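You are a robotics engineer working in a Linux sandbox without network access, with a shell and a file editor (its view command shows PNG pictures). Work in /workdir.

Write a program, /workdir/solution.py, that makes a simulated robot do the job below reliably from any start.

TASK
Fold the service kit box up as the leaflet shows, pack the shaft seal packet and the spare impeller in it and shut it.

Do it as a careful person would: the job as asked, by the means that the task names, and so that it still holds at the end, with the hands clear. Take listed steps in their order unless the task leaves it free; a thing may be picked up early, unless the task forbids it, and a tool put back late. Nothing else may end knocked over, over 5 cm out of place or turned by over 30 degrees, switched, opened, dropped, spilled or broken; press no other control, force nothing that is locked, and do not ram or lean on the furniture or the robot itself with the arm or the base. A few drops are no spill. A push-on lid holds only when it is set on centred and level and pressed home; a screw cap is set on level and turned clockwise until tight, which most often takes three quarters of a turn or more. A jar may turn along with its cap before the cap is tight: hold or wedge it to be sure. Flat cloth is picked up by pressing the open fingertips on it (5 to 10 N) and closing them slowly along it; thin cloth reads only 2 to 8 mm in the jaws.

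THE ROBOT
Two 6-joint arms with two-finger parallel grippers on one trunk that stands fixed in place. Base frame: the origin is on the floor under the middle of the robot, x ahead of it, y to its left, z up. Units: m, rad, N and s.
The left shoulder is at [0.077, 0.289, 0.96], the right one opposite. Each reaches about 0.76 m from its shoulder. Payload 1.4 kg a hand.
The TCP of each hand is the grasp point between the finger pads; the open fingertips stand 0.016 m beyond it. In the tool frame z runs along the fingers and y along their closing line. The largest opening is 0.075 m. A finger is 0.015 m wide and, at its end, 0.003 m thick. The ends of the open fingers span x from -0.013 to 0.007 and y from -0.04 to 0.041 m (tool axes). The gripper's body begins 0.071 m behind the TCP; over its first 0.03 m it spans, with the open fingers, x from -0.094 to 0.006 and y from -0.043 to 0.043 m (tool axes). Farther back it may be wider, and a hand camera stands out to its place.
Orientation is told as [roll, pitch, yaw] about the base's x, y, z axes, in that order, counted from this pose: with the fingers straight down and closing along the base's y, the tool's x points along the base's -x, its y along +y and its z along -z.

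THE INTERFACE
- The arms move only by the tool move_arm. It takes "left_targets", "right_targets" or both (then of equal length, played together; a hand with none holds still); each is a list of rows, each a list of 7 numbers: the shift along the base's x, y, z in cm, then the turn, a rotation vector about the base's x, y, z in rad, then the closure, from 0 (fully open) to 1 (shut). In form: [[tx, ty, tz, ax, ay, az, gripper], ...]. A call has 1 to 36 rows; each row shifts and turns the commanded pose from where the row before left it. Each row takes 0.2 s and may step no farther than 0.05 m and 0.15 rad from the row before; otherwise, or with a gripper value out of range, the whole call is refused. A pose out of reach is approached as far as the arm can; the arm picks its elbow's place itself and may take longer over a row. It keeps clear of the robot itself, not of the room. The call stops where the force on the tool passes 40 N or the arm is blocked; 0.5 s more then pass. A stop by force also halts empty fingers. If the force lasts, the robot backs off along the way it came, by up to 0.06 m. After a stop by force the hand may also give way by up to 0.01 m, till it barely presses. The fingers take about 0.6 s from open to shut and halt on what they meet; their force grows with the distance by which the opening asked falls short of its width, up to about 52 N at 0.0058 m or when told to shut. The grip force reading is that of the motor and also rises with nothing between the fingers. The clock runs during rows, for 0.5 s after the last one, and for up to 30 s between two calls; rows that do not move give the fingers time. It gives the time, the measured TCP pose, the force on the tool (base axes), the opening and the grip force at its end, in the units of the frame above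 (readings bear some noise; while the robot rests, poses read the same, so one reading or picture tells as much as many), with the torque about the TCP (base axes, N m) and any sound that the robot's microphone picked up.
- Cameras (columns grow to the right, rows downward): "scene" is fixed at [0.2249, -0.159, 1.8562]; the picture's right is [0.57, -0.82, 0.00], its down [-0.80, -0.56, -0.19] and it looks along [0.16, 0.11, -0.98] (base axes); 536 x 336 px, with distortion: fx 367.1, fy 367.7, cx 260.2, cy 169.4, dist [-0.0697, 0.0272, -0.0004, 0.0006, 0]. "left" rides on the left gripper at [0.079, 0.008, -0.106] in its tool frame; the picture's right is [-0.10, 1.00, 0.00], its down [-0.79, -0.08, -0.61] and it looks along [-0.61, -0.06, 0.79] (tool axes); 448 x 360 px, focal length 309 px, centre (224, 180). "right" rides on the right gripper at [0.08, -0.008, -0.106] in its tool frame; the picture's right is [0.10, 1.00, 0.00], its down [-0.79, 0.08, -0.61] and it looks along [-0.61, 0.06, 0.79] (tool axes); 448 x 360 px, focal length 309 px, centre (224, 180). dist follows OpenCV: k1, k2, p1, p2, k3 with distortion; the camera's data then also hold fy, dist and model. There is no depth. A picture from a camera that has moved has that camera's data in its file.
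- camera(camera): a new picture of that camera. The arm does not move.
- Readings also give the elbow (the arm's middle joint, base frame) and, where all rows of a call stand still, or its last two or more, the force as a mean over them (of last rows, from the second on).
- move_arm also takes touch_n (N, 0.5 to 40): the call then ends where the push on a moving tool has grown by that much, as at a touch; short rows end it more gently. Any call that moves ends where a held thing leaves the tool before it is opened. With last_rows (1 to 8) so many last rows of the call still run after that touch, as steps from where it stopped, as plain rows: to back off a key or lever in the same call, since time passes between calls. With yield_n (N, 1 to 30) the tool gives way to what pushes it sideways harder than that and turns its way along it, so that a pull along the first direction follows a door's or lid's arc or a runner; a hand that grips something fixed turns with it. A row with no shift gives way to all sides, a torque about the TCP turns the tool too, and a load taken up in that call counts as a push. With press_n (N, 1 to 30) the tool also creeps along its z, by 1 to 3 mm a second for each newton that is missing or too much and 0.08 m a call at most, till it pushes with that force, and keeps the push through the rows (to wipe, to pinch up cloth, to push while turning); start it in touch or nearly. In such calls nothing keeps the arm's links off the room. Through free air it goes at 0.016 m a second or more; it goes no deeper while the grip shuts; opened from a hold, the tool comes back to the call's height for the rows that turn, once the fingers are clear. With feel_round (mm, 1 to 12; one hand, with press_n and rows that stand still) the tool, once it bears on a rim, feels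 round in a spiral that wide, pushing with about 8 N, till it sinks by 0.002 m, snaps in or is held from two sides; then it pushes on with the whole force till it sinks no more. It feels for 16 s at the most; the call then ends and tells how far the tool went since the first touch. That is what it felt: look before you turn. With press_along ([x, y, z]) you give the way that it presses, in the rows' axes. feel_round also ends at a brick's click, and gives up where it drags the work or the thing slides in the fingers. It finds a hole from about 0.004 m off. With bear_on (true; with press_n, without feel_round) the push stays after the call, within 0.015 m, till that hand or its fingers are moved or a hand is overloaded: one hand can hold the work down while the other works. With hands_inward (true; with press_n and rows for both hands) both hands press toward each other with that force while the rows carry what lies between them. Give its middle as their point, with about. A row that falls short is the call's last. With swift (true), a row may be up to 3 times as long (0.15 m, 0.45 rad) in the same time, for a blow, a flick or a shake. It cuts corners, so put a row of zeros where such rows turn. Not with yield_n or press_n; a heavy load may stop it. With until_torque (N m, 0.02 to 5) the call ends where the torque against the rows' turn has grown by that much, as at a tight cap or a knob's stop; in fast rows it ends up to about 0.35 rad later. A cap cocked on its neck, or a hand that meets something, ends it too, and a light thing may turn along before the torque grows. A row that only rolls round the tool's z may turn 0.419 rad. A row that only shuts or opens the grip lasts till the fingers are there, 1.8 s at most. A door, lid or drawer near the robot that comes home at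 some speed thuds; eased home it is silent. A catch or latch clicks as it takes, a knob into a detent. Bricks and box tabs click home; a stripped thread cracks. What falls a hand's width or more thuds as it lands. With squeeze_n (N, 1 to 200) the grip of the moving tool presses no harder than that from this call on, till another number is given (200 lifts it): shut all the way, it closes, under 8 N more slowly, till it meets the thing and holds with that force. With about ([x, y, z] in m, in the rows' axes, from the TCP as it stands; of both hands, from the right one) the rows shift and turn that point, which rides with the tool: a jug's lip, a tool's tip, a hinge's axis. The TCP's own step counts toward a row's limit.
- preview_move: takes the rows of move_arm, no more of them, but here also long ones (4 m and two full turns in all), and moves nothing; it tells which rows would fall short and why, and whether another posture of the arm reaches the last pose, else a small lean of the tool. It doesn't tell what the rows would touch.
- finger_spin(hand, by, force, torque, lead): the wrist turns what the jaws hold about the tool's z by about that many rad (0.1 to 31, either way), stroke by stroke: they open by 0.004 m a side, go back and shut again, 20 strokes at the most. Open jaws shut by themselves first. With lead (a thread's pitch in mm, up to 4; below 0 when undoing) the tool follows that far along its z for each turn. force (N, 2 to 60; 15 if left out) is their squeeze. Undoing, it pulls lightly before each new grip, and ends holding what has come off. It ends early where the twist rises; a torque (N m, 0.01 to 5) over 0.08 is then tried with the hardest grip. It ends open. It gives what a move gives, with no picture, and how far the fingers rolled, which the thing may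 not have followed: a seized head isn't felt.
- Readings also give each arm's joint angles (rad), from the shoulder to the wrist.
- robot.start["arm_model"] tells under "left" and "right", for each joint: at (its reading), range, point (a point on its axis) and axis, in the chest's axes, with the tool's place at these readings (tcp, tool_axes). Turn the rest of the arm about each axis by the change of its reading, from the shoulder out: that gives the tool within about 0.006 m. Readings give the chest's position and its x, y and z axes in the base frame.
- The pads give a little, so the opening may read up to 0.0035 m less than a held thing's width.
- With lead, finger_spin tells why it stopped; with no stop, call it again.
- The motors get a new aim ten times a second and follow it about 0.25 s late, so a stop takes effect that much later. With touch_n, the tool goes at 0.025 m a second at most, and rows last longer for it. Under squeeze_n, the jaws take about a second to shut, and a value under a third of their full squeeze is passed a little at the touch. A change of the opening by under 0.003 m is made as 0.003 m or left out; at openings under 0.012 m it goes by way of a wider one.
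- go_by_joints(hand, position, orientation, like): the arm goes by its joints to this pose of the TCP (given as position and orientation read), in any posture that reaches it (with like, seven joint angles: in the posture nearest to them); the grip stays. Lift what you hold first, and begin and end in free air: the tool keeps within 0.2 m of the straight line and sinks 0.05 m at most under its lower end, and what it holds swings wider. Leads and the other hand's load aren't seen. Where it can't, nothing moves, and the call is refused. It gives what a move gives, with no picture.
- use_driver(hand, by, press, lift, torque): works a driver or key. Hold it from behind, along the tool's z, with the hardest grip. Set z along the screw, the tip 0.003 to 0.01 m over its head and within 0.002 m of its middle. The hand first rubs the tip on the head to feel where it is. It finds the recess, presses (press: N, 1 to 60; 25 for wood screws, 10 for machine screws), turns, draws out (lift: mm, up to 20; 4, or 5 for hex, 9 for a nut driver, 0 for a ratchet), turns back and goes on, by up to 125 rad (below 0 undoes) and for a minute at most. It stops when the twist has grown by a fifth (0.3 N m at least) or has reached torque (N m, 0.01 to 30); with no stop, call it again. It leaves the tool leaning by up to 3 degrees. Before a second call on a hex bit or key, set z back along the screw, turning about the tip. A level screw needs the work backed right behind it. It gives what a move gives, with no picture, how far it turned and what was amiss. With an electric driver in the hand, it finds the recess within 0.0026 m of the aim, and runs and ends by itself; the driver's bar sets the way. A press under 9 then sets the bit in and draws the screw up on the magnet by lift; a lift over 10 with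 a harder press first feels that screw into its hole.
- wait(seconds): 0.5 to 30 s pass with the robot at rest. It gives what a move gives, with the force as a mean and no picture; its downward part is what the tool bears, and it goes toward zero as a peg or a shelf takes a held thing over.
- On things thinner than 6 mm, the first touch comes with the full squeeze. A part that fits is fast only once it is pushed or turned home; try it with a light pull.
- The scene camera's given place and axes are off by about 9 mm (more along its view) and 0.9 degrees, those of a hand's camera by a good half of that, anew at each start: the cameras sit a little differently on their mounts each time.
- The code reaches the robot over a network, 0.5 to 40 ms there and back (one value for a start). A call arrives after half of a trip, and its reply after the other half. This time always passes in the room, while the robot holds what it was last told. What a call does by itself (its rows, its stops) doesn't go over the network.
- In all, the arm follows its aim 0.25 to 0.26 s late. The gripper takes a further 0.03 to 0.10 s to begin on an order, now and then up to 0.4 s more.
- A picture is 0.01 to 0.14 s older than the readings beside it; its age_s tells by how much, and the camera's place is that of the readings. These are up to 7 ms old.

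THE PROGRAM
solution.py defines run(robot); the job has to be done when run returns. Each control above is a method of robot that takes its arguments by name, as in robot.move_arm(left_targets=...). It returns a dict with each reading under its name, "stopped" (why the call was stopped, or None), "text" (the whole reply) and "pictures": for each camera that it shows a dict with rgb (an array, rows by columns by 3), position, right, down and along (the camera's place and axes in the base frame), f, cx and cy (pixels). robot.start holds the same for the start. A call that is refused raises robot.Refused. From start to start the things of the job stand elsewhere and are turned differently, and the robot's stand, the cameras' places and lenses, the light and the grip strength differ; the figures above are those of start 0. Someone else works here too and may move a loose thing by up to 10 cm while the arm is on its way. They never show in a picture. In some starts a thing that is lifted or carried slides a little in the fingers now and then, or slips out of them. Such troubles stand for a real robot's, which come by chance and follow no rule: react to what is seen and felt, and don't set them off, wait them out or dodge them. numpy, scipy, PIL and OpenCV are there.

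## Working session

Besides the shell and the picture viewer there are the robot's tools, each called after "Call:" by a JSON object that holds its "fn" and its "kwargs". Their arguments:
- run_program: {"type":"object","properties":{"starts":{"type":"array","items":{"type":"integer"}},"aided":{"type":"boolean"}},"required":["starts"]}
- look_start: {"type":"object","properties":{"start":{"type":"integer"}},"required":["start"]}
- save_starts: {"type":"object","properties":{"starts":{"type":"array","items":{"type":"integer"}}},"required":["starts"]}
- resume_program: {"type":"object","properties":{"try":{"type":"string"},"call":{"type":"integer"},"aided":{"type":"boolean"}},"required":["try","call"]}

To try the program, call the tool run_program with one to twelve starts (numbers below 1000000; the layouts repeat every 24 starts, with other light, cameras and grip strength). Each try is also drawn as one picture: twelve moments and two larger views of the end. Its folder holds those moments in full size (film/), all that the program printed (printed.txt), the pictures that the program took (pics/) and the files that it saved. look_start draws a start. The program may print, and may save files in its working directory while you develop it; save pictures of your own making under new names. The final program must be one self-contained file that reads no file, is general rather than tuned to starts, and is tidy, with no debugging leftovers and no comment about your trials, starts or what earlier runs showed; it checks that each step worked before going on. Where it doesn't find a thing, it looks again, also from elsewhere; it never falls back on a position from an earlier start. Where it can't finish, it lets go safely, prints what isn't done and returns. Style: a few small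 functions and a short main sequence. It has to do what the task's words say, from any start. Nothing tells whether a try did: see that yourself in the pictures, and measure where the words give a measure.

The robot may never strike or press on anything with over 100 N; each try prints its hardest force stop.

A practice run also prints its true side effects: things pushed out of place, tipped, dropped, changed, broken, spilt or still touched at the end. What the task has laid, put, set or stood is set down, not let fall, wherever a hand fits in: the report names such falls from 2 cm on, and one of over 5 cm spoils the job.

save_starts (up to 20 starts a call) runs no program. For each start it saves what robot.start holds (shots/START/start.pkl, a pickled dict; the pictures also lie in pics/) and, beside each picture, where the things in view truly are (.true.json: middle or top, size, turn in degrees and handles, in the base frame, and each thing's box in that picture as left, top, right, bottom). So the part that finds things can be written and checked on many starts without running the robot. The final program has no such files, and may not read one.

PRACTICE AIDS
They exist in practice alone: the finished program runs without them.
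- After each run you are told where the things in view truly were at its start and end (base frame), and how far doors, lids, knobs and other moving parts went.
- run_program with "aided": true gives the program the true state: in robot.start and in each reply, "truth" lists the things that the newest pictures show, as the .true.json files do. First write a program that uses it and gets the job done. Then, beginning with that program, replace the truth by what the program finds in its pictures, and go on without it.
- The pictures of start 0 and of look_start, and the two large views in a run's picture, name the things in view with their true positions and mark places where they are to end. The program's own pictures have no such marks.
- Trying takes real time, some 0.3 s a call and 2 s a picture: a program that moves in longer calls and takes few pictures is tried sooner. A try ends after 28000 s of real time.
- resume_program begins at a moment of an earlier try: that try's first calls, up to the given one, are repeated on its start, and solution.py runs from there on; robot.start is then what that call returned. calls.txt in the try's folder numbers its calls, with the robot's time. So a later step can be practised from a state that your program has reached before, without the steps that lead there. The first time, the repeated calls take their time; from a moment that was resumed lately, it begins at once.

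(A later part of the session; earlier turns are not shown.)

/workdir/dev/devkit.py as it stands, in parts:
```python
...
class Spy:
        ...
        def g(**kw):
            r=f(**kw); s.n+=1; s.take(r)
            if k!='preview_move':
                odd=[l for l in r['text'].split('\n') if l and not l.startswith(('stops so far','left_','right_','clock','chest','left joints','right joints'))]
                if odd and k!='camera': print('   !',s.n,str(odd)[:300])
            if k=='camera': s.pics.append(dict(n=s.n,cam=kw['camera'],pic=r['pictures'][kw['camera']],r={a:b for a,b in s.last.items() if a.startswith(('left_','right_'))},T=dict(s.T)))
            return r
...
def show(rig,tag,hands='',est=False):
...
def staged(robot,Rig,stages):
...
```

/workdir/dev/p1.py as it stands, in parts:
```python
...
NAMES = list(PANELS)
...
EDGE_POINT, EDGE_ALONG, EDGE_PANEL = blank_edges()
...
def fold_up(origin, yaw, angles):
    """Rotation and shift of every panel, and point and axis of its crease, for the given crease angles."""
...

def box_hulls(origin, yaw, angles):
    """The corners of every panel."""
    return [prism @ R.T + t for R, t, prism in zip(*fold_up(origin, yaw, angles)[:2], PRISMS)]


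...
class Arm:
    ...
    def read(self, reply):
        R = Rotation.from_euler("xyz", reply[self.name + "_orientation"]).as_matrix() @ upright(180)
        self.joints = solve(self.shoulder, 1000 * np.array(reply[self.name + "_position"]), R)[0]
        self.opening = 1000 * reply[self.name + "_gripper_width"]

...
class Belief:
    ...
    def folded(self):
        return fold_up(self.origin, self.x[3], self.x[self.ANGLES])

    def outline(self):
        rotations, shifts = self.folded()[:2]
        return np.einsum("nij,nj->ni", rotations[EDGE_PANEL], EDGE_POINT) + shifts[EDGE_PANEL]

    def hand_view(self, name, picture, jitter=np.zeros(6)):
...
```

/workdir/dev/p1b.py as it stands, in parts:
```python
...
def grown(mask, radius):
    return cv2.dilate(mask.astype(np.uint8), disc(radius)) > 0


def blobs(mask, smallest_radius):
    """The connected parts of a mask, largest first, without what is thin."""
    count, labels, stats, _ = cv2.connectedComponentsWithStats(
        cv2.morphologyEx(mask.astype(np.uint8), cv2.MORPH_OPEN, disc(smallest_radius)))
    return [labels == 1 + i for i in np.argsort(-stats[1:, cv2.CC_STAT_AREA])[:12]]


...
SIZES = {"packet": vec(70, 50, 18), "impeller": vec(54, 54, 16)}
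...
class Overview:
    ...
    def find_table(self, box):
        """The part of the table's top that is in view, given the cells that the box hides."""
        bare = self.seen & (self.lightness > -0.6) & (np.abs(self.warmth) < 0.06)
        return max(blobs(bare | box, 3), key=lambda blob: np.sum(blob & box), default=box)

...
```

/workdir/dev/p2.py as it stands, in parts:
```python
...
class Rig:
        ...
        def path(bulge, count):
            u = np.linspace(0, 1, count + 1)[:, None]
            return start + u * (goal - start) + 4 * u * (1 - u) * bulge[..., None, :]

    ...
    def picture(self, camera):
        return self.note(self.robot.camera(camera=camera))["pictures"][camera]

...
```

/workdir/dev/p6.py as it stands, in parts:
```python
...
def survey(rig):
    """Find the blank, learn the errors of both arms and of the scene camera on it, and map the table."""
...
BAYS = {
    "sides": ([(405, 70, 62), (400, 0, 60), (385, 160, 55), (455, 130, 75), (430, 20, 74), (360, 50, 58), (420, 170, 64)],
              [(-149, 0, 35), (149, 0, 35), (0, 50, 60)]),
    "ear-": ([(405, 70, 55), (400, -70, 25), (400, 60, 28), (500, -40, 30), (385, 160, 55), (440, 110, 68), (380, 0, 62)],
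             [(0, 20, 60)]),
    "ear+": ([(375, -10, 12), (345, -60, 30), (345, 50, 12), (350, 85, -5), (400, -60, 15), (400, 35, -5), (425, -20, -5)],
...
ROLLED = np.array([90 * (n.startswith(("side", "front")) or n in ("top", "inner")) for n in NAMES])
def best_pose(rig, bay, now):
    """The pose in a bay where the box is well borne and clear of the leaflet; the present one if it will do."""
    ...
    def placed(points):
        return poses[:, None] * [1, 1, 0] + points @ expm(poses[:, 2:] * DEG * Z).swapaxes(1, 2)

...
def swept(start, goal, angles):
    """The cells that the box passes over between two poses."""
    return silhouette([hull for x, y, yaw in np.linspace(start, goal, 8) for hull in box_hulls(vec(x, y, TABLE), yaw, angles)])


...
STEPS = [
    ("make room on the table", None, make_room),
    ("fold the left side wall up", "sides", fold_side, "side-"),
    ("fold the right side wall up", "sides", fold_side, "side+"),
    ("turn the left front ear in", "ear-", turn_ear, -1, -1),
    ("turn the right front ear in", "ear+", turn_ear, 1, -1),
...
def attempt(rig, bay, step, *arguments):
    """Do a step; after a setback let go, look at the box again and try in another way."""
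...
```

```bash
cd /workdir; cat dev/p4.py dev/p5.py
```

```text
from p3 import *

# ---------------------------------------------------------------- the packet and the impeller

LEANS = np.arange(-10, 46, 5)
PACKED = {"packet": vec(31, 3, CARD), "impeller": vec(-41, 3, CARD)}

# a hand, its place over the table, and how far its fingers lean ahead
VANTAGES = [("right", 350, -170, -5), ("right", 450, -170, 22), ("left", 450, 80, 22), ("right", 440, -40, 0),
            ("right", 500, -300, 15), ("left", 380, 150, 0)]


def see_item(rig, item, camera, within):
    """Look for an item on the table round its last known place, and tell whether it was seen."""
    overview = rig.overview(camera)
    allowed = ~grown(~rig.table, 2) & ~grown(rig.box_cells(overview.eye) | rig.leaflet, 2)
    place, yaw, agrees = overview.find_item(item, rig.items[item][0], allowed, within)
    print("see", item, camera, place[:2], yaw, round(agrees, 2))
    if agrees > 0.6:
        rig.items[item] = place, yaw
    return agrees > 0.6


def look_down(rig, name, x, y, lean):
    """Take a hand to where its camera has a wide view of the table."""
    rig.arms[name].point = TIP
    rig.travel(name, rig.local(vec(x, y, 920)), rig.axes.T @ leaning(0, lean) @ upright(180), width=OPEN)
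    rig.stay(name)
    rig.play()


def find_item(rig, item):
    """Look from above, and then with each hand from several places."""
    withdraw(rig, *HANDS)
    if see_item(rig, item, "scene", 1000):
        return
    for name, *vantage in VANTAGES:
        look_down(rig, name, *vantage)
        seen = see_item(rig, item, name, 1000)
        withdraw(rig, name)
        if seen:
            return
    raise Stuck(f"the {item} is not to be seen")


def item_place(rig, item):
    return rig.local(rig.items[item][0]) * [1, 1, 0]


def free_room(rig, item, keep_clear):
    """For each grid cell, the distance to the table's edge or to whatever else is there."""
    others = [hull for n, pose in rig.items.items() if n != item for hull in item_hulls(n, *pose)]
    return distance_to(~rig.table | rig.leaflet | rig.box_cells() | silhouette(others) | keep_clear)


def grasp_paths(rig, item, name, places, sides):
    """For each place, camera side and lean: the fingertips' place, the tool axes, and a score for going down there."""
    axes = np.array([[leaning(side, -lean) @ upright(side) for lean in LEANS] for side in sides])
    tips = places[:, None, None] + 7 * axes[..., 2] / -axes[..., 2:, 2] + (7 + 6 * np.abs(axes[..., 2:, 0])) * Z
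    axes = np.broadcast_to(axes, tips.shape + (3,))
    score = rate(rig, name, tips[..., None, :] + [0 * Z, 70 * Z], np.stack([axes] * 2, -3), np.zeros((2, 3)))[0]
    others = [rig.local(item_hulls(n, *pose)[0]) for n, pose in rig.items.items() if n != item]
    points = np.concatenate([raised_card(rig)] + [hull[hull[:, 2] > 8] for hull in others])
    room = np.array([clearance(points, t, a, 66) for t, a in zip(tips, axes)])
    return tips, axes, score - np.abs(LEANS - 10) / 150 - np.maximum(1.5 - room / 4, 0)


def plan_carry(rig, item, goals, goal_sides, goal_cost):
    """The best hand, and its poses for picking up and for setting down, which share one lean."""
    yaw = rig.items[item][1] - rig.belief.x[3]
    sides = (yaw, yaw + 180) if item == "packet" else range(0, 360, 15)
    best = (-np.inf,)
    for name in HANDS:
        *pick, first = grasp_paths(rig, item, name, item_place(rig, item)[None], sides)
        *put, second = grasp_paths(rig, item, name, goals, goal_sides)
        second = second - np.reshape(goal_cost, (-1, 1, 1))
        for k in range(len(LEANS)):
            i, j = (np.unravel_index(s[..., k].argmax(), s.shape[:2]) + (k,) for s in (first, second))
            score = min(first[i], second[j]) + 0.1 * (first[i] + second[j])
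            if score > best[0]:
                best = score, name, [a[i] for a in pick], [a[j] for a in put], goals[j[0]]
    return best


def pick_up(rig, item, name, tip, axes):
    """Close the jaws on the item with the fingertips down on the table, and lift it a little."""
    rig.to(name, tip + 28 * Z, axes)
    rig.to(name, tip, force=-1.5 * Z, speed=40)
    rig.stay(name)
    rig.play()
    rig.debug("down", name)
    if rig.at(name)[0][2] > tip[2] + 9:
        raise Stuck(f"a finger came down on the {item}")
    rig.to(name, force=0 * Z)
    rig.jaws(name, 0)
    rig.play(squeeze_n=20)
    rig.debug("gripped", name)
    if abs(rig.arms[name].opening - SIZES[item][1]) > 9:
        raise Stuck(f"the {item} is not in the jaws")
    rig.to(name, tip + 25 * Z)


def set_down(rig, item, name, tip, axes):
    """Lower the item till it bears, and let go."""
    rig.to(name, tip + 14 * Z, axes)
    rig.to(name, tip, force=-2.5 * Z, speed=25)
    rig.stay(name, 2)
    rig.play()
    rig.debug("set", name)
    if abs(rig.arms[name].opening - SIZES[item][1]) > 9:
        raise Stuck(f"the {item} has slipped out")
    rig.to(name, force=0 * Z)
    rig.jaws(name, 66)
    rig.to(name, tip + 80 * Z)
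    rig.play()


def carry(rig, item, goals, goal_sides, goal_cost=0):
    """Take an item to the best of the goals, low over the table. Tells whether any could be reached."""
    for _ in range(5):
        score, name, (tip, axes), put, goal = plan_carry(rig, item, goals, goal_sides, goal_cost)
        print("carry", item, name, round(score, 2), tip, axes[:, 2] * 10, put[0], put[1][:, 0] * 10)
        if score < 0.25:
            return False
        rig.arms[name].point = TIP
        if np.linalg.norm(rig.at(name)[0] - tip - 65 * Z) < 14 and np.linalg.norm(logm(rig.at(name)[1] @ axes.T)) < 0.4:
            break
        withdraw(rig, other(name))
        rig.travel(name, tip + 65 * Z, axes, width=OPEN)
        rig.stay(name)
        rig.play()
        if not see_item(rig, item, name, 130):
            find_item(rig, item)
    else:
        raise Stuck(f"the {item} could not be closed in on")
    pick_up(rig, item, name, tip, axes)
    share = np.linspace(0, 1, 30)[:, None]
    over_card = cdist((tip + share * (put[0] - tip))[:, :2], raised_card(rig)[:-1, :2]).min(1, initial=999) < 70
    if over_card.any():
        rig.to(name, tip + share[max(over_card.argmax() - 1, 0)] * (put[0] - tip) + 25 * Z, speed=100)
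        rig.to(name, rig.at(name, commanded=True)[0] + 48 * Z)
    rig.travel(name, put[0] + (73 if over_card.any() else 25) * Z, put[1])
    rig.stay(name)
    rig.play()
    rig.debug("carried", name)
    set_down(rig, item, name, *put)
    turned = logm(put[1] @ axes.T)[2] / DEG
    rig.items[item] = rig.origin + rig.axes @ goal, rig.items[item][1] + turned
    rig.debug("left", name)
    withdraw(rig, name)
    return True


def draw_in(rig, item):
    """Press a fingertip on an item that is too far off to be gripped, and draw it nearer."""
    room, best = free_room(rig, item, False), (-np.inf,)
    for name, roll, lean, toward, far in product(HANDS, (90, -90), (50, 56, 62, 68), range(-60, 61, 15), (50, 90, 130, 170)):
        place, shoulder = rig.items[item][0], rig.arms[name].shoulder
        radial = np.angle(complex(*(place - shoulder)[:2]), deg=True)
        path = place - np.linspace(0.3, 1, 6)[:, None] * far * heading(radial + toward)
        axes = rig.axes.T @ leaning(radial, lean) @ upright(radial + roll)
        tips = rig.local(np.array([place, path[-1]])) + SIZES[item] * Z + axes @ (TIP - finger(-Z, axes, OPEN))
        score = (rate(rig, name, tips, np.array([axes] * 2), np.array([-5 * Z] * 2))[0] - lean / 200
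                 - max(np.linalg.norm((path[-1] - shoulder)[:2]) - 530, 0) / 80 - max(50 - lookup(room, path).min(), 0) / 5)
        if score > best[0]:
            best = score, name, axes, rig.local(path[-1]) - rig.local(place)
    score, name, axes, shift = best
    print("draw", item, name, round(score, 2), shift)
    rig.arms[name].point = finger(-Z, axes, OPEN)
    rig.travel(name, item_place(rig, item) + 75 * Z + 0.2 * shift, axes, width=OPEN)
    rig.stay(name)
    rig.play()
    before = item_place(rig, item)
    if see_item(rig, item, name, 130) and np.linalg.norm(item_place(rig, item) - before) < 35:
        top = item_place(rig, item) + SIZES[item] * Z
        rig.to(name, top + 25 * Z)
        rig.to(name, top, speed=30)
        rig.to(name, force=-5 * Z)
        rig.to(name, force=2 * unit(shift) - 5 * Z)
        rig.to(name, top + shift, speed=40)
        rig.to(name, force=-5 * Z)
        rig.play()
        rig.debug("drawn", name)
    withdraw(rig, name)
    find_item(rig, item)


def park(rig, item, keep_clear=False):
    """Put an item on a free spot that the right hand reaches with ease."""
    for _ in range(4):
        room = free_room(rig, item, keep_clear)[::5, ::5]
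        spots = GRID[::5, ::5]
        cost = (np.maximum(np.linalg.norm((spots - rig.arms["right"].shoulder)[..., :2], axis=2) - 480, 0) / 200
                + np.linalg.norm(spots - rig.items[item][0], axis=2) / 1500 + np.maximum(62 - room, 0) / 25)
        best = np.argsort(cost, None)[:6]
        if carry(rig, item, rig.local(spots.reshape(-1, 3)[best]) * [1, 1, 0], range(0, 360, 30), cost.flat[best] / 2):
            return
        draw_in(rig, item)
    raise Stuck(f"the {item} could not be moved")


def pack(rig, item):
    for _ in range(3):
        if carry(rig, item, PACKED[item][None], (0, 180)):
            del rig.items[item]
            return
        park(rig, item)
    raise Stuck(f"the {item} could not be packed")
from p4 import *

# ---------------------------------------------------------------- the lid

LID_TORQUE, FLAP_TORQUE = 230.0, 190.0


def lift_lid(rig):
    """Take the lid by its raised flap and lift it, with the back wall, far enough for a finger to get behind it."""
    def route(slide, side, lean, backs=(0, 0, 30, 58)):
        stations = []
        for k, back in enumerate(backs):
            flap = rig.belief.angle("flap") + np.interp(back, (0, 58), (12, -8))
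            R, t = panel_frame(rig, "flap", back=back, flap=flap)
            stations.append(Station(R @ vec(slide, FLAP + 22, CARD / 2) + t, jaws_across(Y, side, lean, back + flap - 90),
                                    0 if k else 50, TIP, None, min(back / 12, 1.3) * turn(X, back) @ Z))
        return stations

    choices = list(product((-35, 0, 35), (0, 180), range(-24, 25, 6)))
    name, choice = team_up(rig, choices, route, [(lean / 35) ** 2 + abs(slide) / 300 for slide, _, lean in choices],
                           grips(rig, ("side+", "side-"), 8, {"back": 60}, {"back": 80}, {"back": 95}))
    first, *stations = route(*choice, np.r_[0, 4:59:6])
    rig.to(name, first.place - 30 * first.axes[:, 2], first.axes, width=first.opening)
    rig.to(name, first.place)
    rig.play()
    if not nip(rig, name):
        raise Stuck("the lid's flap was missed")
    for s in stations:
        rig.to(name, s.place, s.axes, s.force)
    rig.stay(name, 25)
    rig.play()
    rig.debug("held", name)
    back_off(rig, name, stations[5:])
    rig.jaws(name, 50)
    rig.to(name, stations[5].place + 50 * Z + 20 * Y)
    rig.play()
    rig.debug("lifted", name)
    rig.belief.expect("back", 20, 8)
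    return name


def on_lid(rig, back, lid, radius, slide, axes, sliding=0.0):
    """The shut fingers on the lid's outer face, some way from its crease, with the force that it takes to fold it."""
    R, t = panel_frame(rig, "lid", back=back, lid=lid)
    place = R @ vec(slide, LID + radius, 0) + t
    if back < 90:
        place = R @ vec(slide, FLAP, 0) + t - (FLAP - LID - radius) * Z
    torque = LID_TORQUE * max(min(lid / 14, 1), np.clip((back - 50) / 40, 0, 1) * radius / (radius + 53))
    return Station(place, axes, SHUT, TIP + 4 * np.sign(-axes[1, 1]) * Y, None, torque / radius * (R @ (Z - sliding * Y)))


def on_wall(side, slide, axes, force=0.0):
    """The shut fingers against the front wall (-1) or the back wall (1)."""
    return Station(vec(slide, side * (END + CARD / 2), 43), axes, SHUT, TIP - 4 * side * np.sign(axes[1, 1]) * Y,
                   -side * Y, -side * force * Y)


def on_flap(rig, lid, flap, slide, axes):
    """One finger on the flap's outer face, with the force that bends both it and the lid; the other is over the lid."""
    R, t = panel_frame(rig, "flap", back=90, lid=lid, flap=flap)
    across = FLAP_TORQUE * np.clip((flap - rig.belief.angle("flap")) / 42, 0, 1) / 28
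    along = (np.interp(flap, (60, 64, 85, 95), (0, 200, 200, 250)) - across * (28 + 143 * np.cos(flap * DEG))) / (143 * np.sin(flap * DEG))
    return Station(R @ vec(slide, FLAP + 29, 0) + t, axes, 40, finger(-Y, axes, 41), None, R @ vec(0, along, across))


def push_back_up(rig, name):
    """While the other hand still holds the box, push the back wall upright and hold it till its crease has set."""
    def route(slide, side, lean, tilt, backs=(30, 60, 90)):
        stations = [on_lid(rig, back, 0, 125, slide, jaws_across(Y, side, lean, tilt)) for back in backs]
        return [s._replace(force=1.3 * turn(X, back - 20) @ Z) for s, back in zip(stations, backs)]

    choice = best_route(rig, name, list(product((-35, 0, 35), (0, 180), range(-24, 25, 6), (-20, -27))), route)
    stations = route(*choice, np.r_[rig.belief.angle("back") - 2:90:7, 90])
    stations.append(stations[-1]._replace(place=stations[-1].place - 12 * Y))
    rig.arms[name].point = stations[0].point
    rig.travel(name, stations[0].place + 90 * Z + 40 * Y, stations[0].axes, SHUT)
    rig.to(name, stations[0].place + 30 * Y)
    sweep(rig, {name: slack_start(stations)}, 30)
    back_off(rig, name, stations[3:])
    rig.to(name, stations[3].place + 70 * Z)
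    withdraw(rig, name, other(name))
    rig.belief.loosen(3, 1)
    rig.belief.expect("back", set_after(90), 6)


def best_route(rig, name, choices, route):
    routes = [route(*choice) for choice in choices]
    score = rate(rig, name, np.array([[s.place for s in r] for r in routes]), np.array([[s.axes for s in r] for r in routes]),
                 np.array([s.force for s in routes[0]]), SHUT)[0] - [(c[2] / 35) ** 2 + abs(c[0]) / 300 for c in choices]
    print(name, round(score.max(), 2), choices[score.argmax()])
    return choices[score.argmax()]


# the angles of the back wall and the lid, and how far from the lid's crease the finger pushes
LOWER = [(42, 0, 125), (54, 0, 125), (64, 0, 125), (74, 0, 125), (83, 0, 125), (90, 0, 125), (90, 5, 112), (90, 12, 98),
         (90, 20, 85), (90, 28, 73), (90, 36, 63), (90, 43, 55), (90, 48, 50), (90, 54, 44)]
# the angles of the lid and its flap
TUCK = [(42, 54), (53, 56), (60, 62), (61, 70), (62, 78), (63, 86), (64, 94), (65, 101), (67, 105), (70, 105), (73, 103)]


def shut_lid(rig):
    """One hand brings the lid down from behind and then backs the box, while the other tucks the flap in."""
    def rear_route(slide, side, lean, steps=[LOWER[k] for k in (0, 5, 9, -1)]):
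        axes = jaws_across(Y, side, lean, -27)
        return [on_lid(rig, *step, slide, axes, 0.45) for step in steps] + [on_wall(1, slide, axes, 7)]

    def front_route(slide, side, lean, steps=[TUCK[k] for k in (0, 8, -1)]):
        axes = jaws_across(-Y, side, lean, -30)
        return [on_wall(-1, slide, axes)] + [on_flap(rig, *step, slide, axes) for step in steps]

    rear, front = sorted(HANDS, key=lambda name: -rig.local(rig.arms[name].shoulder)[1])
    choices = list(product((-20, 0, 20), (0, 180), range(-24, 25, 6)))
    pushing, tucking = best_route(rig, rear, choices, rear_route), best_route(rig, front, choices, front_route)
    stop, start = front_route(*tucking)[0], rear_route(*pushing)[0]
    approach(rig, front, stop.place + 70 * Z - 30 * Y, stop.axes)
    approach(rig, rear, start.place + 90 * Z + 45 * Y, start.axes)
    (stop, *tuck), (*lower, backing) = front_route(*tucking, TUCK), rear_route(*pushing, LOWER)
    for name, s, behind in ((front, stop, -18 * Y), (rear, lower[0], 35 * Y)):
        rig.jaws(name, SHUT)
        rig.arms[name].point = s.point
        rig.to(name, s.place + behind)
    rig.play()
    sweep(rig, {rear: lower[:12], front: [stop._replace(force=-0.6 * (s.force @ Y) * Y) for s in lower[:12]]}, 0)
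    rig.to(front, stop.place - 35 * Y, force=0 * Z)
    rig.to(front, vec(tucking[0], -115, 165))
    rig.play()
    sweep(rig, {rear: lower[11:] + lower[-1:] * 2, front: tuck[:1] * 3 + tuck[1:3]}, 0)
    round_corner = [backing._replace(place=backing.place + offset, normal=None, force=0 * Z)
                    for offset in (vec(0, -25, 45), vec(0, 30, 40), vec(0, 30, 0), vec(0, 10, 0))]
    sweep(rig, {rear: round_corner + [backing._replace(force=-(s.force[1] + 0.5) * Y) for s in tuck[2:]],
                front: tuck[2:3] * 4 + tuck[2:]}, 0)
    rig.debug("tucked", front)
    rig.arms[front].point = finger(Y, stop.axes, 41)
    level = jaws_across(-Y, *tucking[1:], 3)
    rig.to(front, R=level, force=-4 * Z, width=56)
    rig.to(rear, force=-1.5 * Y)
    rig.play(may_slip=True)
    rig.debug("shifted", front)
    rig.arms[front].point = finger(Y, level, 57)
    rig.to(front, vec(tucking[0], -35, 55), force=-7 * Z, speed=20)
    rig.to(front, force=-13 * Z)
    rig.stay(front, 40)
    rig.play(may_slip=True)
    rig.debug("pressed", front)
    rig.to(rear, backing.place + 20 * Y, force=0 * Z)
    withdraw(rig, rear, front)
    for panel in ("back", "lid", "flap", "wing+", "wing-"):
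        rig.belief.expect(panel, 90, 3)
```

```bash
cd /workdir; cat dev/p6.py; cat dev/dry.py; cat dev/t19.py; cat dev/log.sh
```

```text
from p5 import *

# ---------------------------------------------------------------- the job


def map_table(rig, overview):
    box = rig.box_cells(overview.eye)
    table = overview.find_table(box)
    rig.table, rig.leaflet = filled(table), overview.find_leaflet(box, table)
    if rig.leaflet.any():
        rig.leaflet_distance = distance_to(rig.leaflet)
        toward = GRID[rig.leaflet] - rig.belief.origin
        rig.leaflet_lean = 0.4 * unit(toward[np.linalg.norm(toward, axis=1).argmin()] * [1, 1, 0])


def survey(rig):
    """Find the blank, learn the errors of both arms and of the scene camera on it, and map the table."""
    belief, before = rig.belief, rig.robot.start["pictures"]["scene"]
    hidden = rig.hidden(View(before))
    withdraw(rig, *HANDS)
    picture = rig.picture("scene")
    picture = dict(picture, rgb=np.where(hidden[..., None], picture["rgb"], before["rgb"]))
    overview = rig.overview("scene", picture, hidden)
    place, yaw, _ = overview.find_box(vec(420, 100, TABLE), range(-180, 180, 4), belief.angles, 400)
    place, yaw, agrees = overview.find_box(place, yaw + np.arange(-4, 4.1), belief.angles, 30)
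    if agrees < 0.7:
        raise Stuck("the blank is not to be seen")
    belief.place_box(place, yaw)
    rig.use_box_frame()
    map_table(rig, overview)
    for name in HANDS:
        calibrate(rig, name)
        withdraw(rig, name)
    rig.scene_shift = (belief.origin - place) * [1, 1, 0]
    map_table(rig, rig.overview("scene", picture, hidden))
    look_down(rig, *VANTAGES[0])
    rig.table = filled(rig.table | rig.overview("right").find_table(rig.table))
    rig.table_depth = distance_to(~rig.table) - distance_to(rig.table)
    rig.items = {item: (vec(550, -100, TABLE), 0) for item in SIZES}
    for item in SIZES:
        find_item(rig, item)


# Where the arms can do each step: poses of the box (x, y, yaw) that span such a region, the handiest first.
# Then the points of the box that need the table under them, with the margin that each wants.
BAYS = {
    "sides": ([(405, 70, 62), (400, 0, 60), (385, 160, 55), (455, 130, 75), (430, 20, 74), (360, 50, 58), (420, 170, 64)],
              [(-149, 0, 35), (149, 0, 35), (0, 50, 60)]),
    "ear-": ([(405, 70, 55), (400, -70, 25), (400, 60, 28), (500, -40, 30), (385, 160, 55), (440, 110, 68), (380, 0, 62)],
             [(0, 20, 60)]),
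    "ear+": ([(375, -10, 12), (345, -60, 30), (345, 50, 12), (350, 85, -5), (400, -60, 15), (400, 35, -5), (425, -20, -5)],
             [(0, 20, 60), (0, 160, 40)]),
    "front": ([(412, 60, 27), (350, -50, 30), (360, 130, 20), (420, 130, 30), (470, 50, 20), (450, -50, 0), (370, 90, 0)],
              [(0, -195, 35), (-45, -72, 20), (0, 20, 60)]),
    "back ear+": ([(412, 60, 27), (360, -40, 30), (370, 130, 10), (435, 50, 25), (430, 135, 25), (400, 130, 42)],
                  [(0, 20, 60)]),
    "flap": ([(412, 60, 27), (405, -60, 25), (405, 95, 28), (420, 110, 40), (500, -50, 22), (490, 50, 28), (420, -60, 40)],
             [(0, 326, 35), (0, 200, 60), (0, 0, 50)]),
    "wing-": ([(485, 0, 39), (440, -80, 42), (445, 110, 45), (480, 130, 55), (560, -50, 29), (560, 10, 36), (510, -70, 32)],
              [(-136, 215, 35), (0, 0, 50)]),
    "wing+": ([(485, 0, 39), (434, -70, 25), (434, 35, 25), (470, 35, 38), (525, -30, 40), (500, 40, 41), (445, -10, 12)],
              [(0, 215, 60), (0, 0, 50)]),
    "back": ([(420, 40, 10), (400, 130, 5), (455, 50, 10), (450, 130, 22), (440, -30, 0), (370, -30, 5), (435, 10, 23)],
             [(-86, 0, 15), (0, 0, 60)]),
    "lid": ([(415, 30, 12), (360, -60, 25), (360, 85, 15), (420, 70, 25), (460, -10, 10), (440, -60, 0), (400, 40, 0)],
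            [(-60, -60, 15), (0, 0, 60)]),
}
POSE_SCALE = vec(14, 14, 4)
ROLLED = np.array([90 * (n.startswith(("side", "front")) or n in ("top", "inner")) for n in NAMES])


def best_pose(rig, bay, now):
    """The pose in a bay where the box is well borne and clear of the leaflet; the present one if it will do."""
    corners, supports = (np.array(part, float) for part in BAYS[bay])
    poses = np.random.default_rng(0).dirichlet(np.full(len(corners), 0.2), 1500) @ corners
    outside = np.linalg.norm((poses - now) / POSE_SCALE, axis=1).min() > 1
    poses = np.r_[[now], poses]

    def placed(points):
        return poses[:, None] * [1, 1, 0] + points @ expm(poses[:, 2:] * DEG * Z).swapaxes(1, 2)

    overhang = np.maximum(supports[:, 2] - lookup(rig.table_depth, placed(supports * [1, 1, 0])), 0).sum(1)
    leaflet = lookup(rig.leaflet_distance, placed(EDGE_POINT[::8]), 999).min(1)
    cost = overhang / 12 + (np.maximum(70 - leaflet, 0) / 30) ** 2 + np.linalg.norm((poses - corners[0]) / POSE_SCALE, axis=1) / 15
    cost[0] += 99 if outside else -0.9
    return poses[cost.argmin()]


def swept(start, goal, angles):
    """The cells that the box passes over between two poses."""
    return silhouette([hull for x, y, yaw in np.linspace(start, goal, 8) for hull in box_hulls(vec(x, y, TABLE), yaw, angles)])


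def reserve_room(rig):
    """Mark the part of the table that the box will need."""
    rig.reserved, now = rig.box_cells(), rig.belief.pose
    for k, bay in enumerate(BAYS):
        before, now = now, best_pose(rig, bay, now)
        rig.reserved |= swept(before, now, ROLLED * (k > list(BAYS).index("front")))


def clear_way(rig, way):
    """Put aside any item that lies in the way."""
    for item in list(rig.items):
        see_item(rig, item, "scene", 130)
        if lookup(distance_to(way), rig.items[item][0][None]) < np.linalg.norm(SIZES[item][:2]) / 2 + 18:
            park(rig, item, rig.reserved | way)


def bring_box(rig, bay):
    """Move the box to where the arms can do the next step."""
    for _ in range(8):
        now = rig.belief.pose
        goal = best_pose(rig, bay, now)
        if np.linalg.norm((goal - now) / POSE_SCALE) < 1:
            return
        print("bring", bay, now, goal)
        clear_way(rig, swept(now, goal, rig.belief.angles))
        walls = [wall for wall in ("side+", "side-") if rig.belief.angle(wall) > 75]
        if walls:
            slide_box(rig, goal, grips(rig, walls))
        else:
            drag_blank(rig, now + (goal - now) / max(1, np.linalg.norm((goal - now) / vec(130, 130, 28))))
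    raise Stuck("the box could not be brought within reach")


def make_room(rig):
    reserve_room(rig)
    clear_way(rig, rig.reserved)


def fold_side(rig, panel):
    fold_flap(rig, panel, pins(rig, BASE_PLACES, {panel: 152}), 152, 82)


def fold_wing(rig, panel):
    if panel == "wing-":
        holds = pins(rig, LID_PLACES, {panel: 138})
    else:
        holds = pins(rig, WING_HOLDS, {panel: 138}, opening=SHUT)
    fold_flap(rig, panel, holds, 152, 84)


def turn_ear(rig, m, n):
    panel = ("front" if n < 0 else "back") + " ear" + "+-"[m < 0]
    fold_ear(rig, m, n, grips(rig) if (m, n) == (1, 1) else pins(rig, np.r_[BASE_PLACES[::2], LID_PLACES[::2]], {panel: 141}))


def fold_front(rig):
    fold_flap(rig, "front", pins(rig, FRONT_HOLDS), 92, 35)


def fold_inner(rig):
    roll_front(rig, pins(rig, FRONT_HOLDS))


def fold_lid_flap(rig):
    fold_flap(rig, "flap", pins(rig, LID_PLACES, {"flap": 105}), 105, 35)


def raise_back(rig):
    push_back_up(rig, lift_lid(rig))


STEPS = [
    ("make room on the table", None, make_room),
    ("fold the left side wall up", "sides", fold_side, "side-"),
    ("fold the right side wall up", "sides", fold_side, "side+"),
    ("turn the left front ear in", "ear-", turn_ear, -1, -1),
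    ("turn the right front ear in", "ear+", turn_ear, 1, -1),
    ("fold the front wall up", "front", fold_front),
    ("roll the inner wall in till its tabs click", "front", fold_inner),
    ("turn the right back ear in", "back ear+", turn_ear, 1, 1),
    ("turn the left back ear in", "flap", turn_ear, -1, 1),
    ("fold the lid's flap", "flap", fold_lid_flap),
    ("fold the lid's left wing", "wing-", fold_wing, "wing-"),
    ("fold the lid's right wing", "wing+", fold_wing, "wing+"),
    ("fold the back wall up", "back", raise_back),
    ("pack the seal packet", "lid", pack, "packet"),
    ("pack the impeller", "lid", pack, "impeller"),
    ("shut the lid", "lid", shut_lid),
]


def let_go(rig):
    """Stop whatever was going on and take both hands away, the higher one first."""
    for name, arm in rig.arms.items():
        if rig.rows[name]:
            arm.rest()
            rig.adrift.add(name)
        rig.rows[name] = []
    withdraw(rig, *sorted(HANDS, key=lambda name: -rig.at(name)[0][2]))


def find_box_again(rig):
    belief = rig.belief
    place, yaw, agrees = rig.overview("scene").find_box(belief.origin, belief.x[3] + np.arange(-40, 41, 2), belief.angles, 160)
    print("again", place, yaw, round(agrees, 2))
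    if agrees > 0.7 and np.linalg.norm((vec(*place[:2], yaw) - belief.pose) / POSE_SCALE) > 2:
        belief.place_box(place, yaw)
        rig.use_box_frame()
    belief.loosen(6, 2)


def attempt(rig, bay, step, *arguments):
    """Do a step; after a setback let go, look at the box again and try in another way."""
    for rig.retries in range(4):
        try:
            if rig.retries:
                let_go(rig)
                find_box_again(rig)
            if bay:
                bring_box(rig, bay)
            return step(rig, *arguments)
        except Stuck as trouble:
            setback = trouble
            rig.debug(f"SETBACK {trouble}", "left")
    raise setback
"dry run: python3 dev/dry.py CHECKPOINT stage... ; arms follow their aims exactly"
import sys; sys.path.insert(0,'/workdir/dev'); sys.path.insert(0,'/workdir')
import solution as S, pickle, collections, time
from solution import *
class Fake:
    n=0; clock=0; T={}; last=collections.defaultdict(lambda:9.0)
    def ang(s,n): return 0
    def box(s): return np.zeros(3),0
def play(g,**o):
    for h,r in g.rows.items():
        r=np.array(r)
        if len(r):
            a,b=np.linalg.norm(r[:,:3],axis=1).max(),np.linalg.norm(r[:,3:6],axis=1).max()
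            if a>5 or b>0.15: print('  ROW TOO LONG',h,a,b)
        arm=g.arms[h]; arm.joints=arm.aim; arm.opening=arm.width if arm.width>0 else 52 if sys._getframe(1).f_globals['__name__']=='p4' else 2.3
    def bl(arm):
        return balls_of(arm.shoulder,arm.sent,arm.opening)
    gap=(cdist(*map(bl,g.arms.values()))-RADII-RADII[:,None]).min()
    if gap<15: print('  GAP',round(gap))
    g.rows={h:[] for h in HANDS}; g.heard.append('click')
Rig.play=play; Rig.picture=lambda g,c:None; Rig.look=lambda g,h:1; Rig.debug=lambda *a:None; S.trueang=S.truebox=S.fine=lambda *g:None; S.show=lambda *a,**k:None
g=pickle.load(open('/workdir/dev/ck/'+sys.argv[1]+'.pkl','rb'))[0]; g.robot=Fake()
for h,a in g.arms.items(): a.cal=g.belief.x[g.belief.CAL[h]]
import p4
if g.table is None:
    g.table=GRID[...,0]+GRID[...,1]>200; g.leaflet=GRID[...,0]+GRID[...,1]>950; g.items={'packet':(vec(767,-179,740),-83),'impeller':(vec(632,-221,740),0)}
p4.see_item=lambda *a:True; S.trueitem=lambda *a:(np.zeros(3),0,0)
for n in sys.argv[2:]:
    t=time.time(); getattr(S,n)(g); print('==',n,round(time.time()-t,1))
import sys,pickle,json,glob,time; sys.path.insert(0,'/workdir/dev')
from p6 import *
np.set_printoptions(precision=0,suppress=True,linewidth=200)
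class R: pass
ims=[]
for k in range(24):
    r=R(); r.start=pickle.load(open(f'shots/{k}/start.pkl','rb')); g=Rig(r); T={}
    for f in glob.glob(f'shots/{k}/pics/*.true.json'):
        d=json.load(open(f)); d=d if isinstance(d,list) else d['things']
        for x in d: T[x['name']]=x
    b=T['service kit box']; c=np.array(b['centre'])*1000; c[2]=TABLE
    o=g.overview('scene',r.start['pictures']['scene'])
    pl,yaw,ag=o.find_box(c,b['yaw']+np.arange(-4,5,2),g.belief.angles,80)
    g.belief.place_box(c,b['yaw']); g.scene_shift=c-pl; g.use_box_frame()
    map_table(g,g.overview('scene',r.start['pictures']['scene'])); g.table_depth=distance_to(~g.table)-distance_to(g.table)
    reserve_room(g)
    im=np.zeros(g.table.shape+(3,),np.uint8); im[g.table]=160; im[g.leaflet]=(150,220,250); im[g.reserved]=im[g.reserved]//2+np.uint8([30,55,85])
    now=g.belief.pose; s=f'{k:2d}'
    for bay in BAYS:
        p=best_pose(g,bay,now); sup=np.array(BAYS[bay][1],float)
        over=np.maximum(sup[:,2]-lookup(g.table_depth,vec(*p[:2],0)+(sup*[1,1,0])@turn(Z,p[2]).T),0).max()
        lf=lookup(g.leaflet_distance,vec(*p[:2],0)+EDGE_POINT@turn(Z,p[2]).T,999).min()
        s+=' |'+('=' if (p==now).all() else '%d,%d,%d'%tuple(p))+(f' O{over:.0f}' if over>8 else '')+(f' L{lf:.0f}' if lf<45 else ''); now=p
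    print(s)
    for n,kk in (('packet','shaft seal packet'),('impeller','spare impeller')):
        if kk in T: im[silhouette(item_hulls(n,np.array(T[kk]['centre'])*1000,T[kk]['yaw']))]=(200,80,0) if n=='packet' else (0,200,255)
    im[np.abs(np.linalg.norm(GRID[...,:2]-[60,-300],axis=2)-600)<2]=255
    im=im[220:20:-1,290:40:-1].copy(); cv2.putText(im,str(k),(3,14),0,0.5,(0,0,255),1); ims.append(im)
cv2.imwrite('dev/out/m.png',np.vstack([np.hstack(ims[i:i+6]) for i in range(0,24,6)]))
#!/bin/bash
/workdir/dev/last.sh ${2:-4} ${3:-0.9} ${4:-8} ${1:-250} | sed 's/swept \[[^]]*\] \[[^]]*\]/sw/; s/ w[0-9.]* g[0-2] / /; s/ w[0-9.]* g[0-2]$//; s/| est.*//' | cut -c1-150
```

```bash
cd /workdir; python3 - <<'E'
import re
def sub(f,a,b,n=1):
    s=open(f).read(); assert s.count(a)>=1,(f,a); open(f,'w').write(s.replace(a,b) if n==0 else s.replace(a,b,n))
sub('dev/p1.py','''def box_hulls(origin''','''def box_outline(origin, yaw, angles):
    """Points along the edges of every panel."""
    rotations, shifts = fold_up(origin, yaw, angles)[:2]
    return np.einsum("nij,nj->ni", rotations[EDGE_PANEL], EDGE_POINT) + shifts[EDGE_PANEL]


def box_hulls(origin''')
sub('dev/p1.py','''        rotations, shifts = self.folded()[:2]
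        return np.einsum("nij,nj->ni", rotations[EDGE_PANEL], EDGE_POINT) + shifts[EDGE_PANEL]
''','''        return box_outline(self.origin, self.x[3], self.angles)
''')
sub('dev/p1b.py','''        return max(blobs(bare | box, 3), key=lambda blob: np.sum(blob & box), default=box)''',
'''        near = grown(box, 25)
        return max(blobs(bare | box, 3), key=lambda blob: np.sum(blob & bare & near), default=box) | box''')
sub('dev/p6.py','def best_pose(rig, bay, now):','def best_pose(rig, bay, now, angles):')
sub('dev/p6.py','placed(EDGE_POINT[::8])','placed(box_outline(0 * Z, 0, angles)[::8])')
sub('dev/p6.py','''        before, now = now, best_pose(rig, bay, now)
        rig.reserved |= swept(before, now, ROLLED * (k > list(BAYS).index("front")))''','''        angles = ROLLED * (k > list(BAYS).index("front"))
        before, now = now, best_pose(rig, bay, now, angles)
        rig.reserved |= swept(before, now, angles)''')
sub('dev/p6.py','goal = best_pose(rig, bay, now)','goal = best_pose(rig, bay, now, rig.belief.angles)')
sub('dev/t19.py','''        p=best_pose(g,bay,now);''','''        k_=list(BAYS).index(bay); A=ROLLED*(k_>3)+np.array([{'wing-':90,'wing+':90,'flap':50}.get(n,0) for n in NAMES])*(k_>7)
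        p=best_pose(g,bay,now,A);''')
sub('dev/t19.py','EDGE_POINT@turn','box_outline(0*Z,0,A)@turn')
E
cat > solution.py <<'E'
import sys; sys.path.insert(0,'/workdir/dev')
from p6 import *
from devkit import *
def dbg(g,tag,h=''):
    if tag.startswith(SNAP): g.picture(h)
    if not tag.startswith(QUIET): show(g,tag,h[:1])
QUIET=("bear","swept")
SNAP=("none",)
Rig.debug=dbg
def trueitem(g,n):
    t=g.robot.T[{'packet':'shaft seal packet','impeller':'spare impeller'}[n]]; return np.array(t['centre'])*1000,t['yaw'],t['tilt']
def surv(g):
    survey(g); print('items',[(g.items[n][0]-trueitem(g,n)[0])[:2] for n in SIZES],'shift',g.scene_shift)
TAGS='room sm sp em ep front roll bp bm flap wm wp back pk pi shut'.split()
def mk(tag,step):
    def f(g): attempt(g,*step[1:])
    f.__name__=tag; globals()[tag+'_']=f; return f
ALL=[surv]+[mk(t,s) for t,s in zip(TAGS,STEPS)]
def run(robot): staged(robot,Rig,ALL)
E
python3 dev/t19.py
```

```text
 0 |370,75,58 |385,35,52 |374,-9,12 |405,54,25 |= |413,54,29 |484,0,39 |= |420,40,10 |=
 1 |405,69,62 |= |374,-9,12 |411,60,26 |= |= |484,0,39 |= |420,40,10 |=
 2 |405,69,62 |= |374,-9,12 |411,60,26 |= |460,60,27 |546,-39,30 |485,0,38 |420,40,10 |=
 3 |= |405,69,54 |374,-9,12 |411,60,26 |= |415,50,28 |484,0,39 |= |420,40,10 |=
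 4 |= |405,69,54 |374,-9,12 |405,50,26 |= |448,8,26 |484,0,39 |= |408,26,13 |=
 5 |407,79,62 |= |374,-9,12 |411,60,26 |= |= O11 |484,0,39 |= |418,40,10 |=
 6 |415,95,64 |= |374,-9,12 |411,60,26 |= |417,31,29 |484,0,39 |= |420,40,10 |=
 7 |405,69,62 |= |374,-9,12 |411,60,26 |= |460,60,27 |545,-10,34 |485,0,38 |420,40,10 |=
 8 |449,121,73 |405,69,54 |390,12,2 |411,60,26 |= |= |510,18,36 |= |420,40,10 |= O10
 9 |405,69,62 |= |374,-9,12 |401,54,28 |= |= |484,0,39 |= |408,26,13 |=
10 |448,117,73 |405,69,54 |380,18,4 |411,60,26 |= |= |510,18,36 |= |420,40,10 |=
11 |398,44,59 L38 |= L38 |355,-42,23 |359,-20,29 |= |419,-33,38 |476,-62,37 |434,-69,25 L40 |370,-29,5 L14 |380,-18,24
12 |425,88,69 |= |374,-9,12 |411,60,26 |= |= |484,0,39 |= |420,40,10 |=
13 |= |405,69,54 |374,-9,12 |398,37,27 |= |= |484,0,39 |= |420,8,16 |=
14 |420,88,66 |= |374,-9,12 |411,60,26 |= |= |484,0,39 |= |420,40,10 |=
15 |405,69,62 |= |374,-9,12 |411,60,26 |= |477,51,28 |549,-48,30 |485,0,38 |420,40,10 |=
16 |405,69,62 |= |374,-9,12 |411,60,26 |= |= |484,0,39 |= |418,40,10 |=
17 |423,87,66 |= |374,-9,12 |411,60,26 |= |= |484,0,39 |= |420,40,10 |=
18 |426,102,67 |= |374,-9,12 |411,60,26 |= |= |498,10,38 |= |420,40,10 |=
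19 |405,69,62 |= |374,-9,12 |411,60,26 |= |433,46,26 |530,-10,33 |485,0,38 |420,40,10 |=
20 |415,73,66 |= |376,-11,11 |411,60,26 |= |460,35,26 |559,-49,29 |485,2,37 |420,40,10 |=
21 |421,93,66 |= |374,-9,12 |411,60,26 |= |= |484,0,39 |= |420,40,10 |=
22 |408,81,63 |= |374,-9,12 |411,60,26 |= |= |484,0,39 |= |420,40,10 |=
23 |405,69,62 |= |374,-9,12 |411,60,26 |= |462,46,27 |531,-34,32 |485,0,38 |420,40,10 |=
```

Call:
{"fn": "run_program", "kwargs": {"starts": [21,1], "aided": true}}

```text
start 21: the program ran to its end; ended at 815 s after 420 calls; force stops 0; side effects: none; picture: runs/111_start21/film.png
truly, at the start (base frame, m): service kit box middle [0.501, 0.055, 0.741], turned 19.0 degrees; shaft seal packet middle [0.767, -0.179, 0.749], turned -83.0 degrees; service kit box inside top [0.5, 0.056, 0.743], turned 19.0 degrees; spare impeller middle [0.632, -0.221, 0.748], turned -42.0 degrees; service kit box lid flap middle [0.407, 0.334, 0.741], turned to 0.0 degrees (shut 90.0, open 0.0); service kit box left front ear middle [0.426, -0.079, 0.741], turned to -0.0 degrees (shut 90.0, open 0.0); service kit box lid middle [0.436, 0.245, 0.741], turned to 0.0 degrees (shut 90.0, open 0.0); service kit box left side middle [0.393, 0.018, 0.741], turned to -0.0 degrees (shut 90.0, open 0.0); service kit box left lid wing middle [0.339, 0.216, 0.741], turned to 0.0 degrees (shut 90.0, open 0.0); service kit box right lid wing middle [0.532, 0.281, 0.741], turned to 0.0 degrees (shut 90.0, open 0.0); service kit box inner wall middle [0.552, -0.1, 0.741], turned to -0.0 degrees (shut 90.0, open 0.0); service kit box wall top middle [0.543, -0.072, 0.741], turned to -0.0 degrees (shut 90.0, open 0.0); service kit box front wall middle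 [0.534, -0.043, 0.741], turned to -0.0 degrees (shut 90.0, open 0.0); service kit box left back ear middle [0.361, 0.116, 0.741], turned to 0.0 degrees (shut 90.0, open 0.0); service kit box back wall middle [0.468, 0.152, 0.741], turned to -0.0 degrees (shut 90.0, open 0.0); service kit box right back ear middle [0.575, 0.188, 0.741], turned to 0.0 degrees (shut 90.0, open 0.0)
truly, at the end (base frame, m): service kit box middle [0.408, 0.064, 0.742], turned 27.0 degrees; shaft seal packet middle [0.767, -0.179, 0.749], turned -83.0 degrees; service kit box inside top [0.407, 0.065, 0.743], turned 27.0 degrees; spare impeller middle [0.632, -0.221, 0.748], turned -42.0 degrees; service kit box lid flap middle [0.273, 0.326, 0.742], turned to 0.9 degrees (shut 90.0, open 0.0); service kit box lid middle [0.316, 0.243, 0.741], turned to 0.0 degrees (shut 90.0, open 0.0); service kit box right lid wing middle [0.405, 0.292, 0.742], turned to 0.3 degrees (shut 90.0, open 0.0); service kit box left lid wing middle [0.223, 0.198, 0.742], turned to 0.3 degrees (shut 90.0, open 0.0); service kit box back wall middle [0.361, 0.156, 0.742], turned to -0.0 degrees (shut 90.0, open 0.0); service kit box right back ear middle [0.424, 0.159, 0.769], turned to 81.8 degrees (shut 90.0, open 0.0); service kit box left back ear middle [0.323, 0.103, 0.769], turned to 87.7 degrees (shut 90.0, open 0.0); service kit box right side middle [0.485, 0.104, 0.768], turned to 89.0 degrees (shut 90.0, open 0.0); service kit box left side middle [0.331, 0.024, 0.768], turned to 89.0 degrees (shut 90.0, open 0.0); service kit box wall top middle [0.442, -0.001, 0.795], turned to 85.2 degrees (shut 90.0, open 0.0); service kit box front wall middle [0.443, -0.004, 0.768], turned to 89.5 degrees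 (shut 90.0, open 0.0); service kit box inner wall middle [0.44, 0.002, 0.769], turned to 94.0 degrees (shut 90.0, open 0.0)
truly, parts that move: service kit box lid flap turns from 90 (shut) to 0 (open) degrees: 0 at the start, 0 to 1.2 on the way, 0.9 at the end; service kit box left front ear turns from 90 (shut) to 0 (open) degrees: -0 at the start, -62.9 to 148.2 on the way, 89.6 at the end; service kit box lid turns from 90 (shut) to 0 (open) degrees: 0 at the start, -0.2 to 8.7 on the way, 0 at the end; service kit box left side turns from 90 (shut) to 0 (open) degrees: -0 at the start, -0.1 to 156.2 on the way, 89 at the end; service kit box left lid wing turns from 90 (shut) to 0 (open) degrees: 0 at the start, 0 to 0.4 on the way, 0.3 at the end; service kit box right lid wing turns from 90 (shut) to 0 (open) degrees: 0 at the start, 0 to 0.3 on the way, 0.3 at the end; service kit box inner wall turns from 90 (shut) to 0 (open) degrees: -0 at the start, -0.3 to 109 on the way, 94 at the end; service kit box wall top turns from 90 (shut) to 0 (open) degrees: -0 at the start, -0 to 99.2 on the way, 85.2 at the end

start 1: the program ran to its end; ended at 530 s after 279 calls; force stops 0; side effects: kit box is still touched; kit box back is still touched; picture: runs/111_start1/film.png
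truly, at the start (base frame, m): service kit box middle [0.421, 0.17, 0.741], turned 25.0 degrees; shaft seal packet middle [0.524, -0.183, 0.749], turned -166.0 degrees; service kit box inside top [0.42, 0.171, 0.743], turned 25.0 degrees; spare impeller middle [0.451, -0.123, 0.748], turned 144.0 degrees; service kit box lid flap middle [0.294, 0.436, 0.741], turned to 0.0 degrees (shut 90.0, open 0.0); service kit box lid middle [0.335, 0.351, 0.741], turned to 0.0 degrees (shut 90.0, open 0.0); service kit box left lid wing middle [0.241, 0.31, 0.741], turned to 0.0 degrees (shut 90.0, open 0.0); service kit box right lid wing middle [0.425, 0.398, 0.741], turned to 0.0 degrees (shut 90.0, open 0.0); service kit box back wall middle [0.377, 0.263, 0.741], turned to -0.0 degrees (shut 90.0, open 0.0); service kit box left back ear middle [0.275, 0.214, 0.741], turned to 0.0 degrees (shut 90.0, open 0.0); service kit box right back ear middle [0.479, 0.311, 0.741], turned to 0.0 degrees (shut 90.0, open 0.0); leaflet middle [0.614, 0.429, 0.873], turned -37.0 degrees
truly, at the end (base frame, m): service kit box middle [0.418, 0.059, 0.741], turned 26.0 degrees; shaft seal packet middle [0.522, -0.238, 0.749], turned 176.0 degrees; service kit box inside top [0.417, 0.061, 0.743], turned 26.0 degrees; spare impeller middle [0.584, -0.155, 0.748], turned 145.0 degrees; service kit box back wall middle [0.373, 0.152, 0.741], turned to 0.1 degrees (shut 90.0, open 0.0); service kit box left side middle [0.339, 0.021, 0.768], turned to 88.1 degrees (shut 90.0, open 0.0); service kit box left back ear middle [0.284, 0.105, 0.767], turned to -25.1 degrees (shut 90.0, open 0.0); service kit box inner wall middle [0.477, -0.063, 0.801], turned to 1.2 degrees (shut 90.0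, open 0.0); service kit box wall top middle [0.471, -0.05, 0.775], turned to 24.7 degrees (shut 90.0, open 0.0); service kit box right side middle [0.496, 0.097, 0.768], turned to 89.2 degrees (shut 90.0, open 0.0); service kit box left front ear middle [0.398, -0.033, 0.769], turned to 87.5 degrees (shut 90.0, open 0.0); service kit box front wall middle [0.461, -0.029, 0.757], turned to 35.2 degrees (shut 90.0, open 0.0); service kit box lid middle [0.33, 0.24, 0.742], turned to -0.1 degrees (shut 90.0, open 0.0); service kit box right front ear middle [0.502, 0.017, 0.768], turned to 87.4 degrees (shut 90.0, open 0.0); service kit box left lid wing middle [0.236, 0.199, 0.742], turned to 0.3 degrees (shut 90.0, open 0.0); service kit box right lid wing middle [0.42, 0.288, 0.742], turned to 0.3 degrees (shut 90.0, open 0.0)
truly, parts that move: service kit box lid flap turns from 90 (shut) to 0 (open) degrees: 0 at the start, 0 to 0.5 on the way, 0.4 at the end; service kit box lid turns from 90 (shut) to 0 (open) degrees: 0 at the start, -0.2 to 0.9 on the way, -0.1 at the end; service kit box left lid wing turns from 90 (shut) to 0 (open) degrees: 0 at the start, 0 to 0.4 on the way, 0.3 at the end; service kit box right lid wing turns from 90 (shut) to 0 (open) degrees: 0 at the start, 0 to 0.3 on the way, 0.3 at the end; service kit box back wall turns from 90 (shut) to 0 (open) degrees: -0 at the start, -1.1 to 0.2 on the way, 0.1 at the end; service kit box left back ear turns from 90 (shut) to 0 (open) degrees: 0 at the start, -50.9 to 0.1 on the way, -25.1 at the end; service kit box right back ear turns from 90 (shut) to 0 (open) degrees: 0 at the start, -60 to 0.1 on the way, -29.8 at the end; service kit box left side turns from 90 (shut) to 0 (open) degrees: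 -0 at the start, -0 to 152.6 on the way, 88.1 at the end
```

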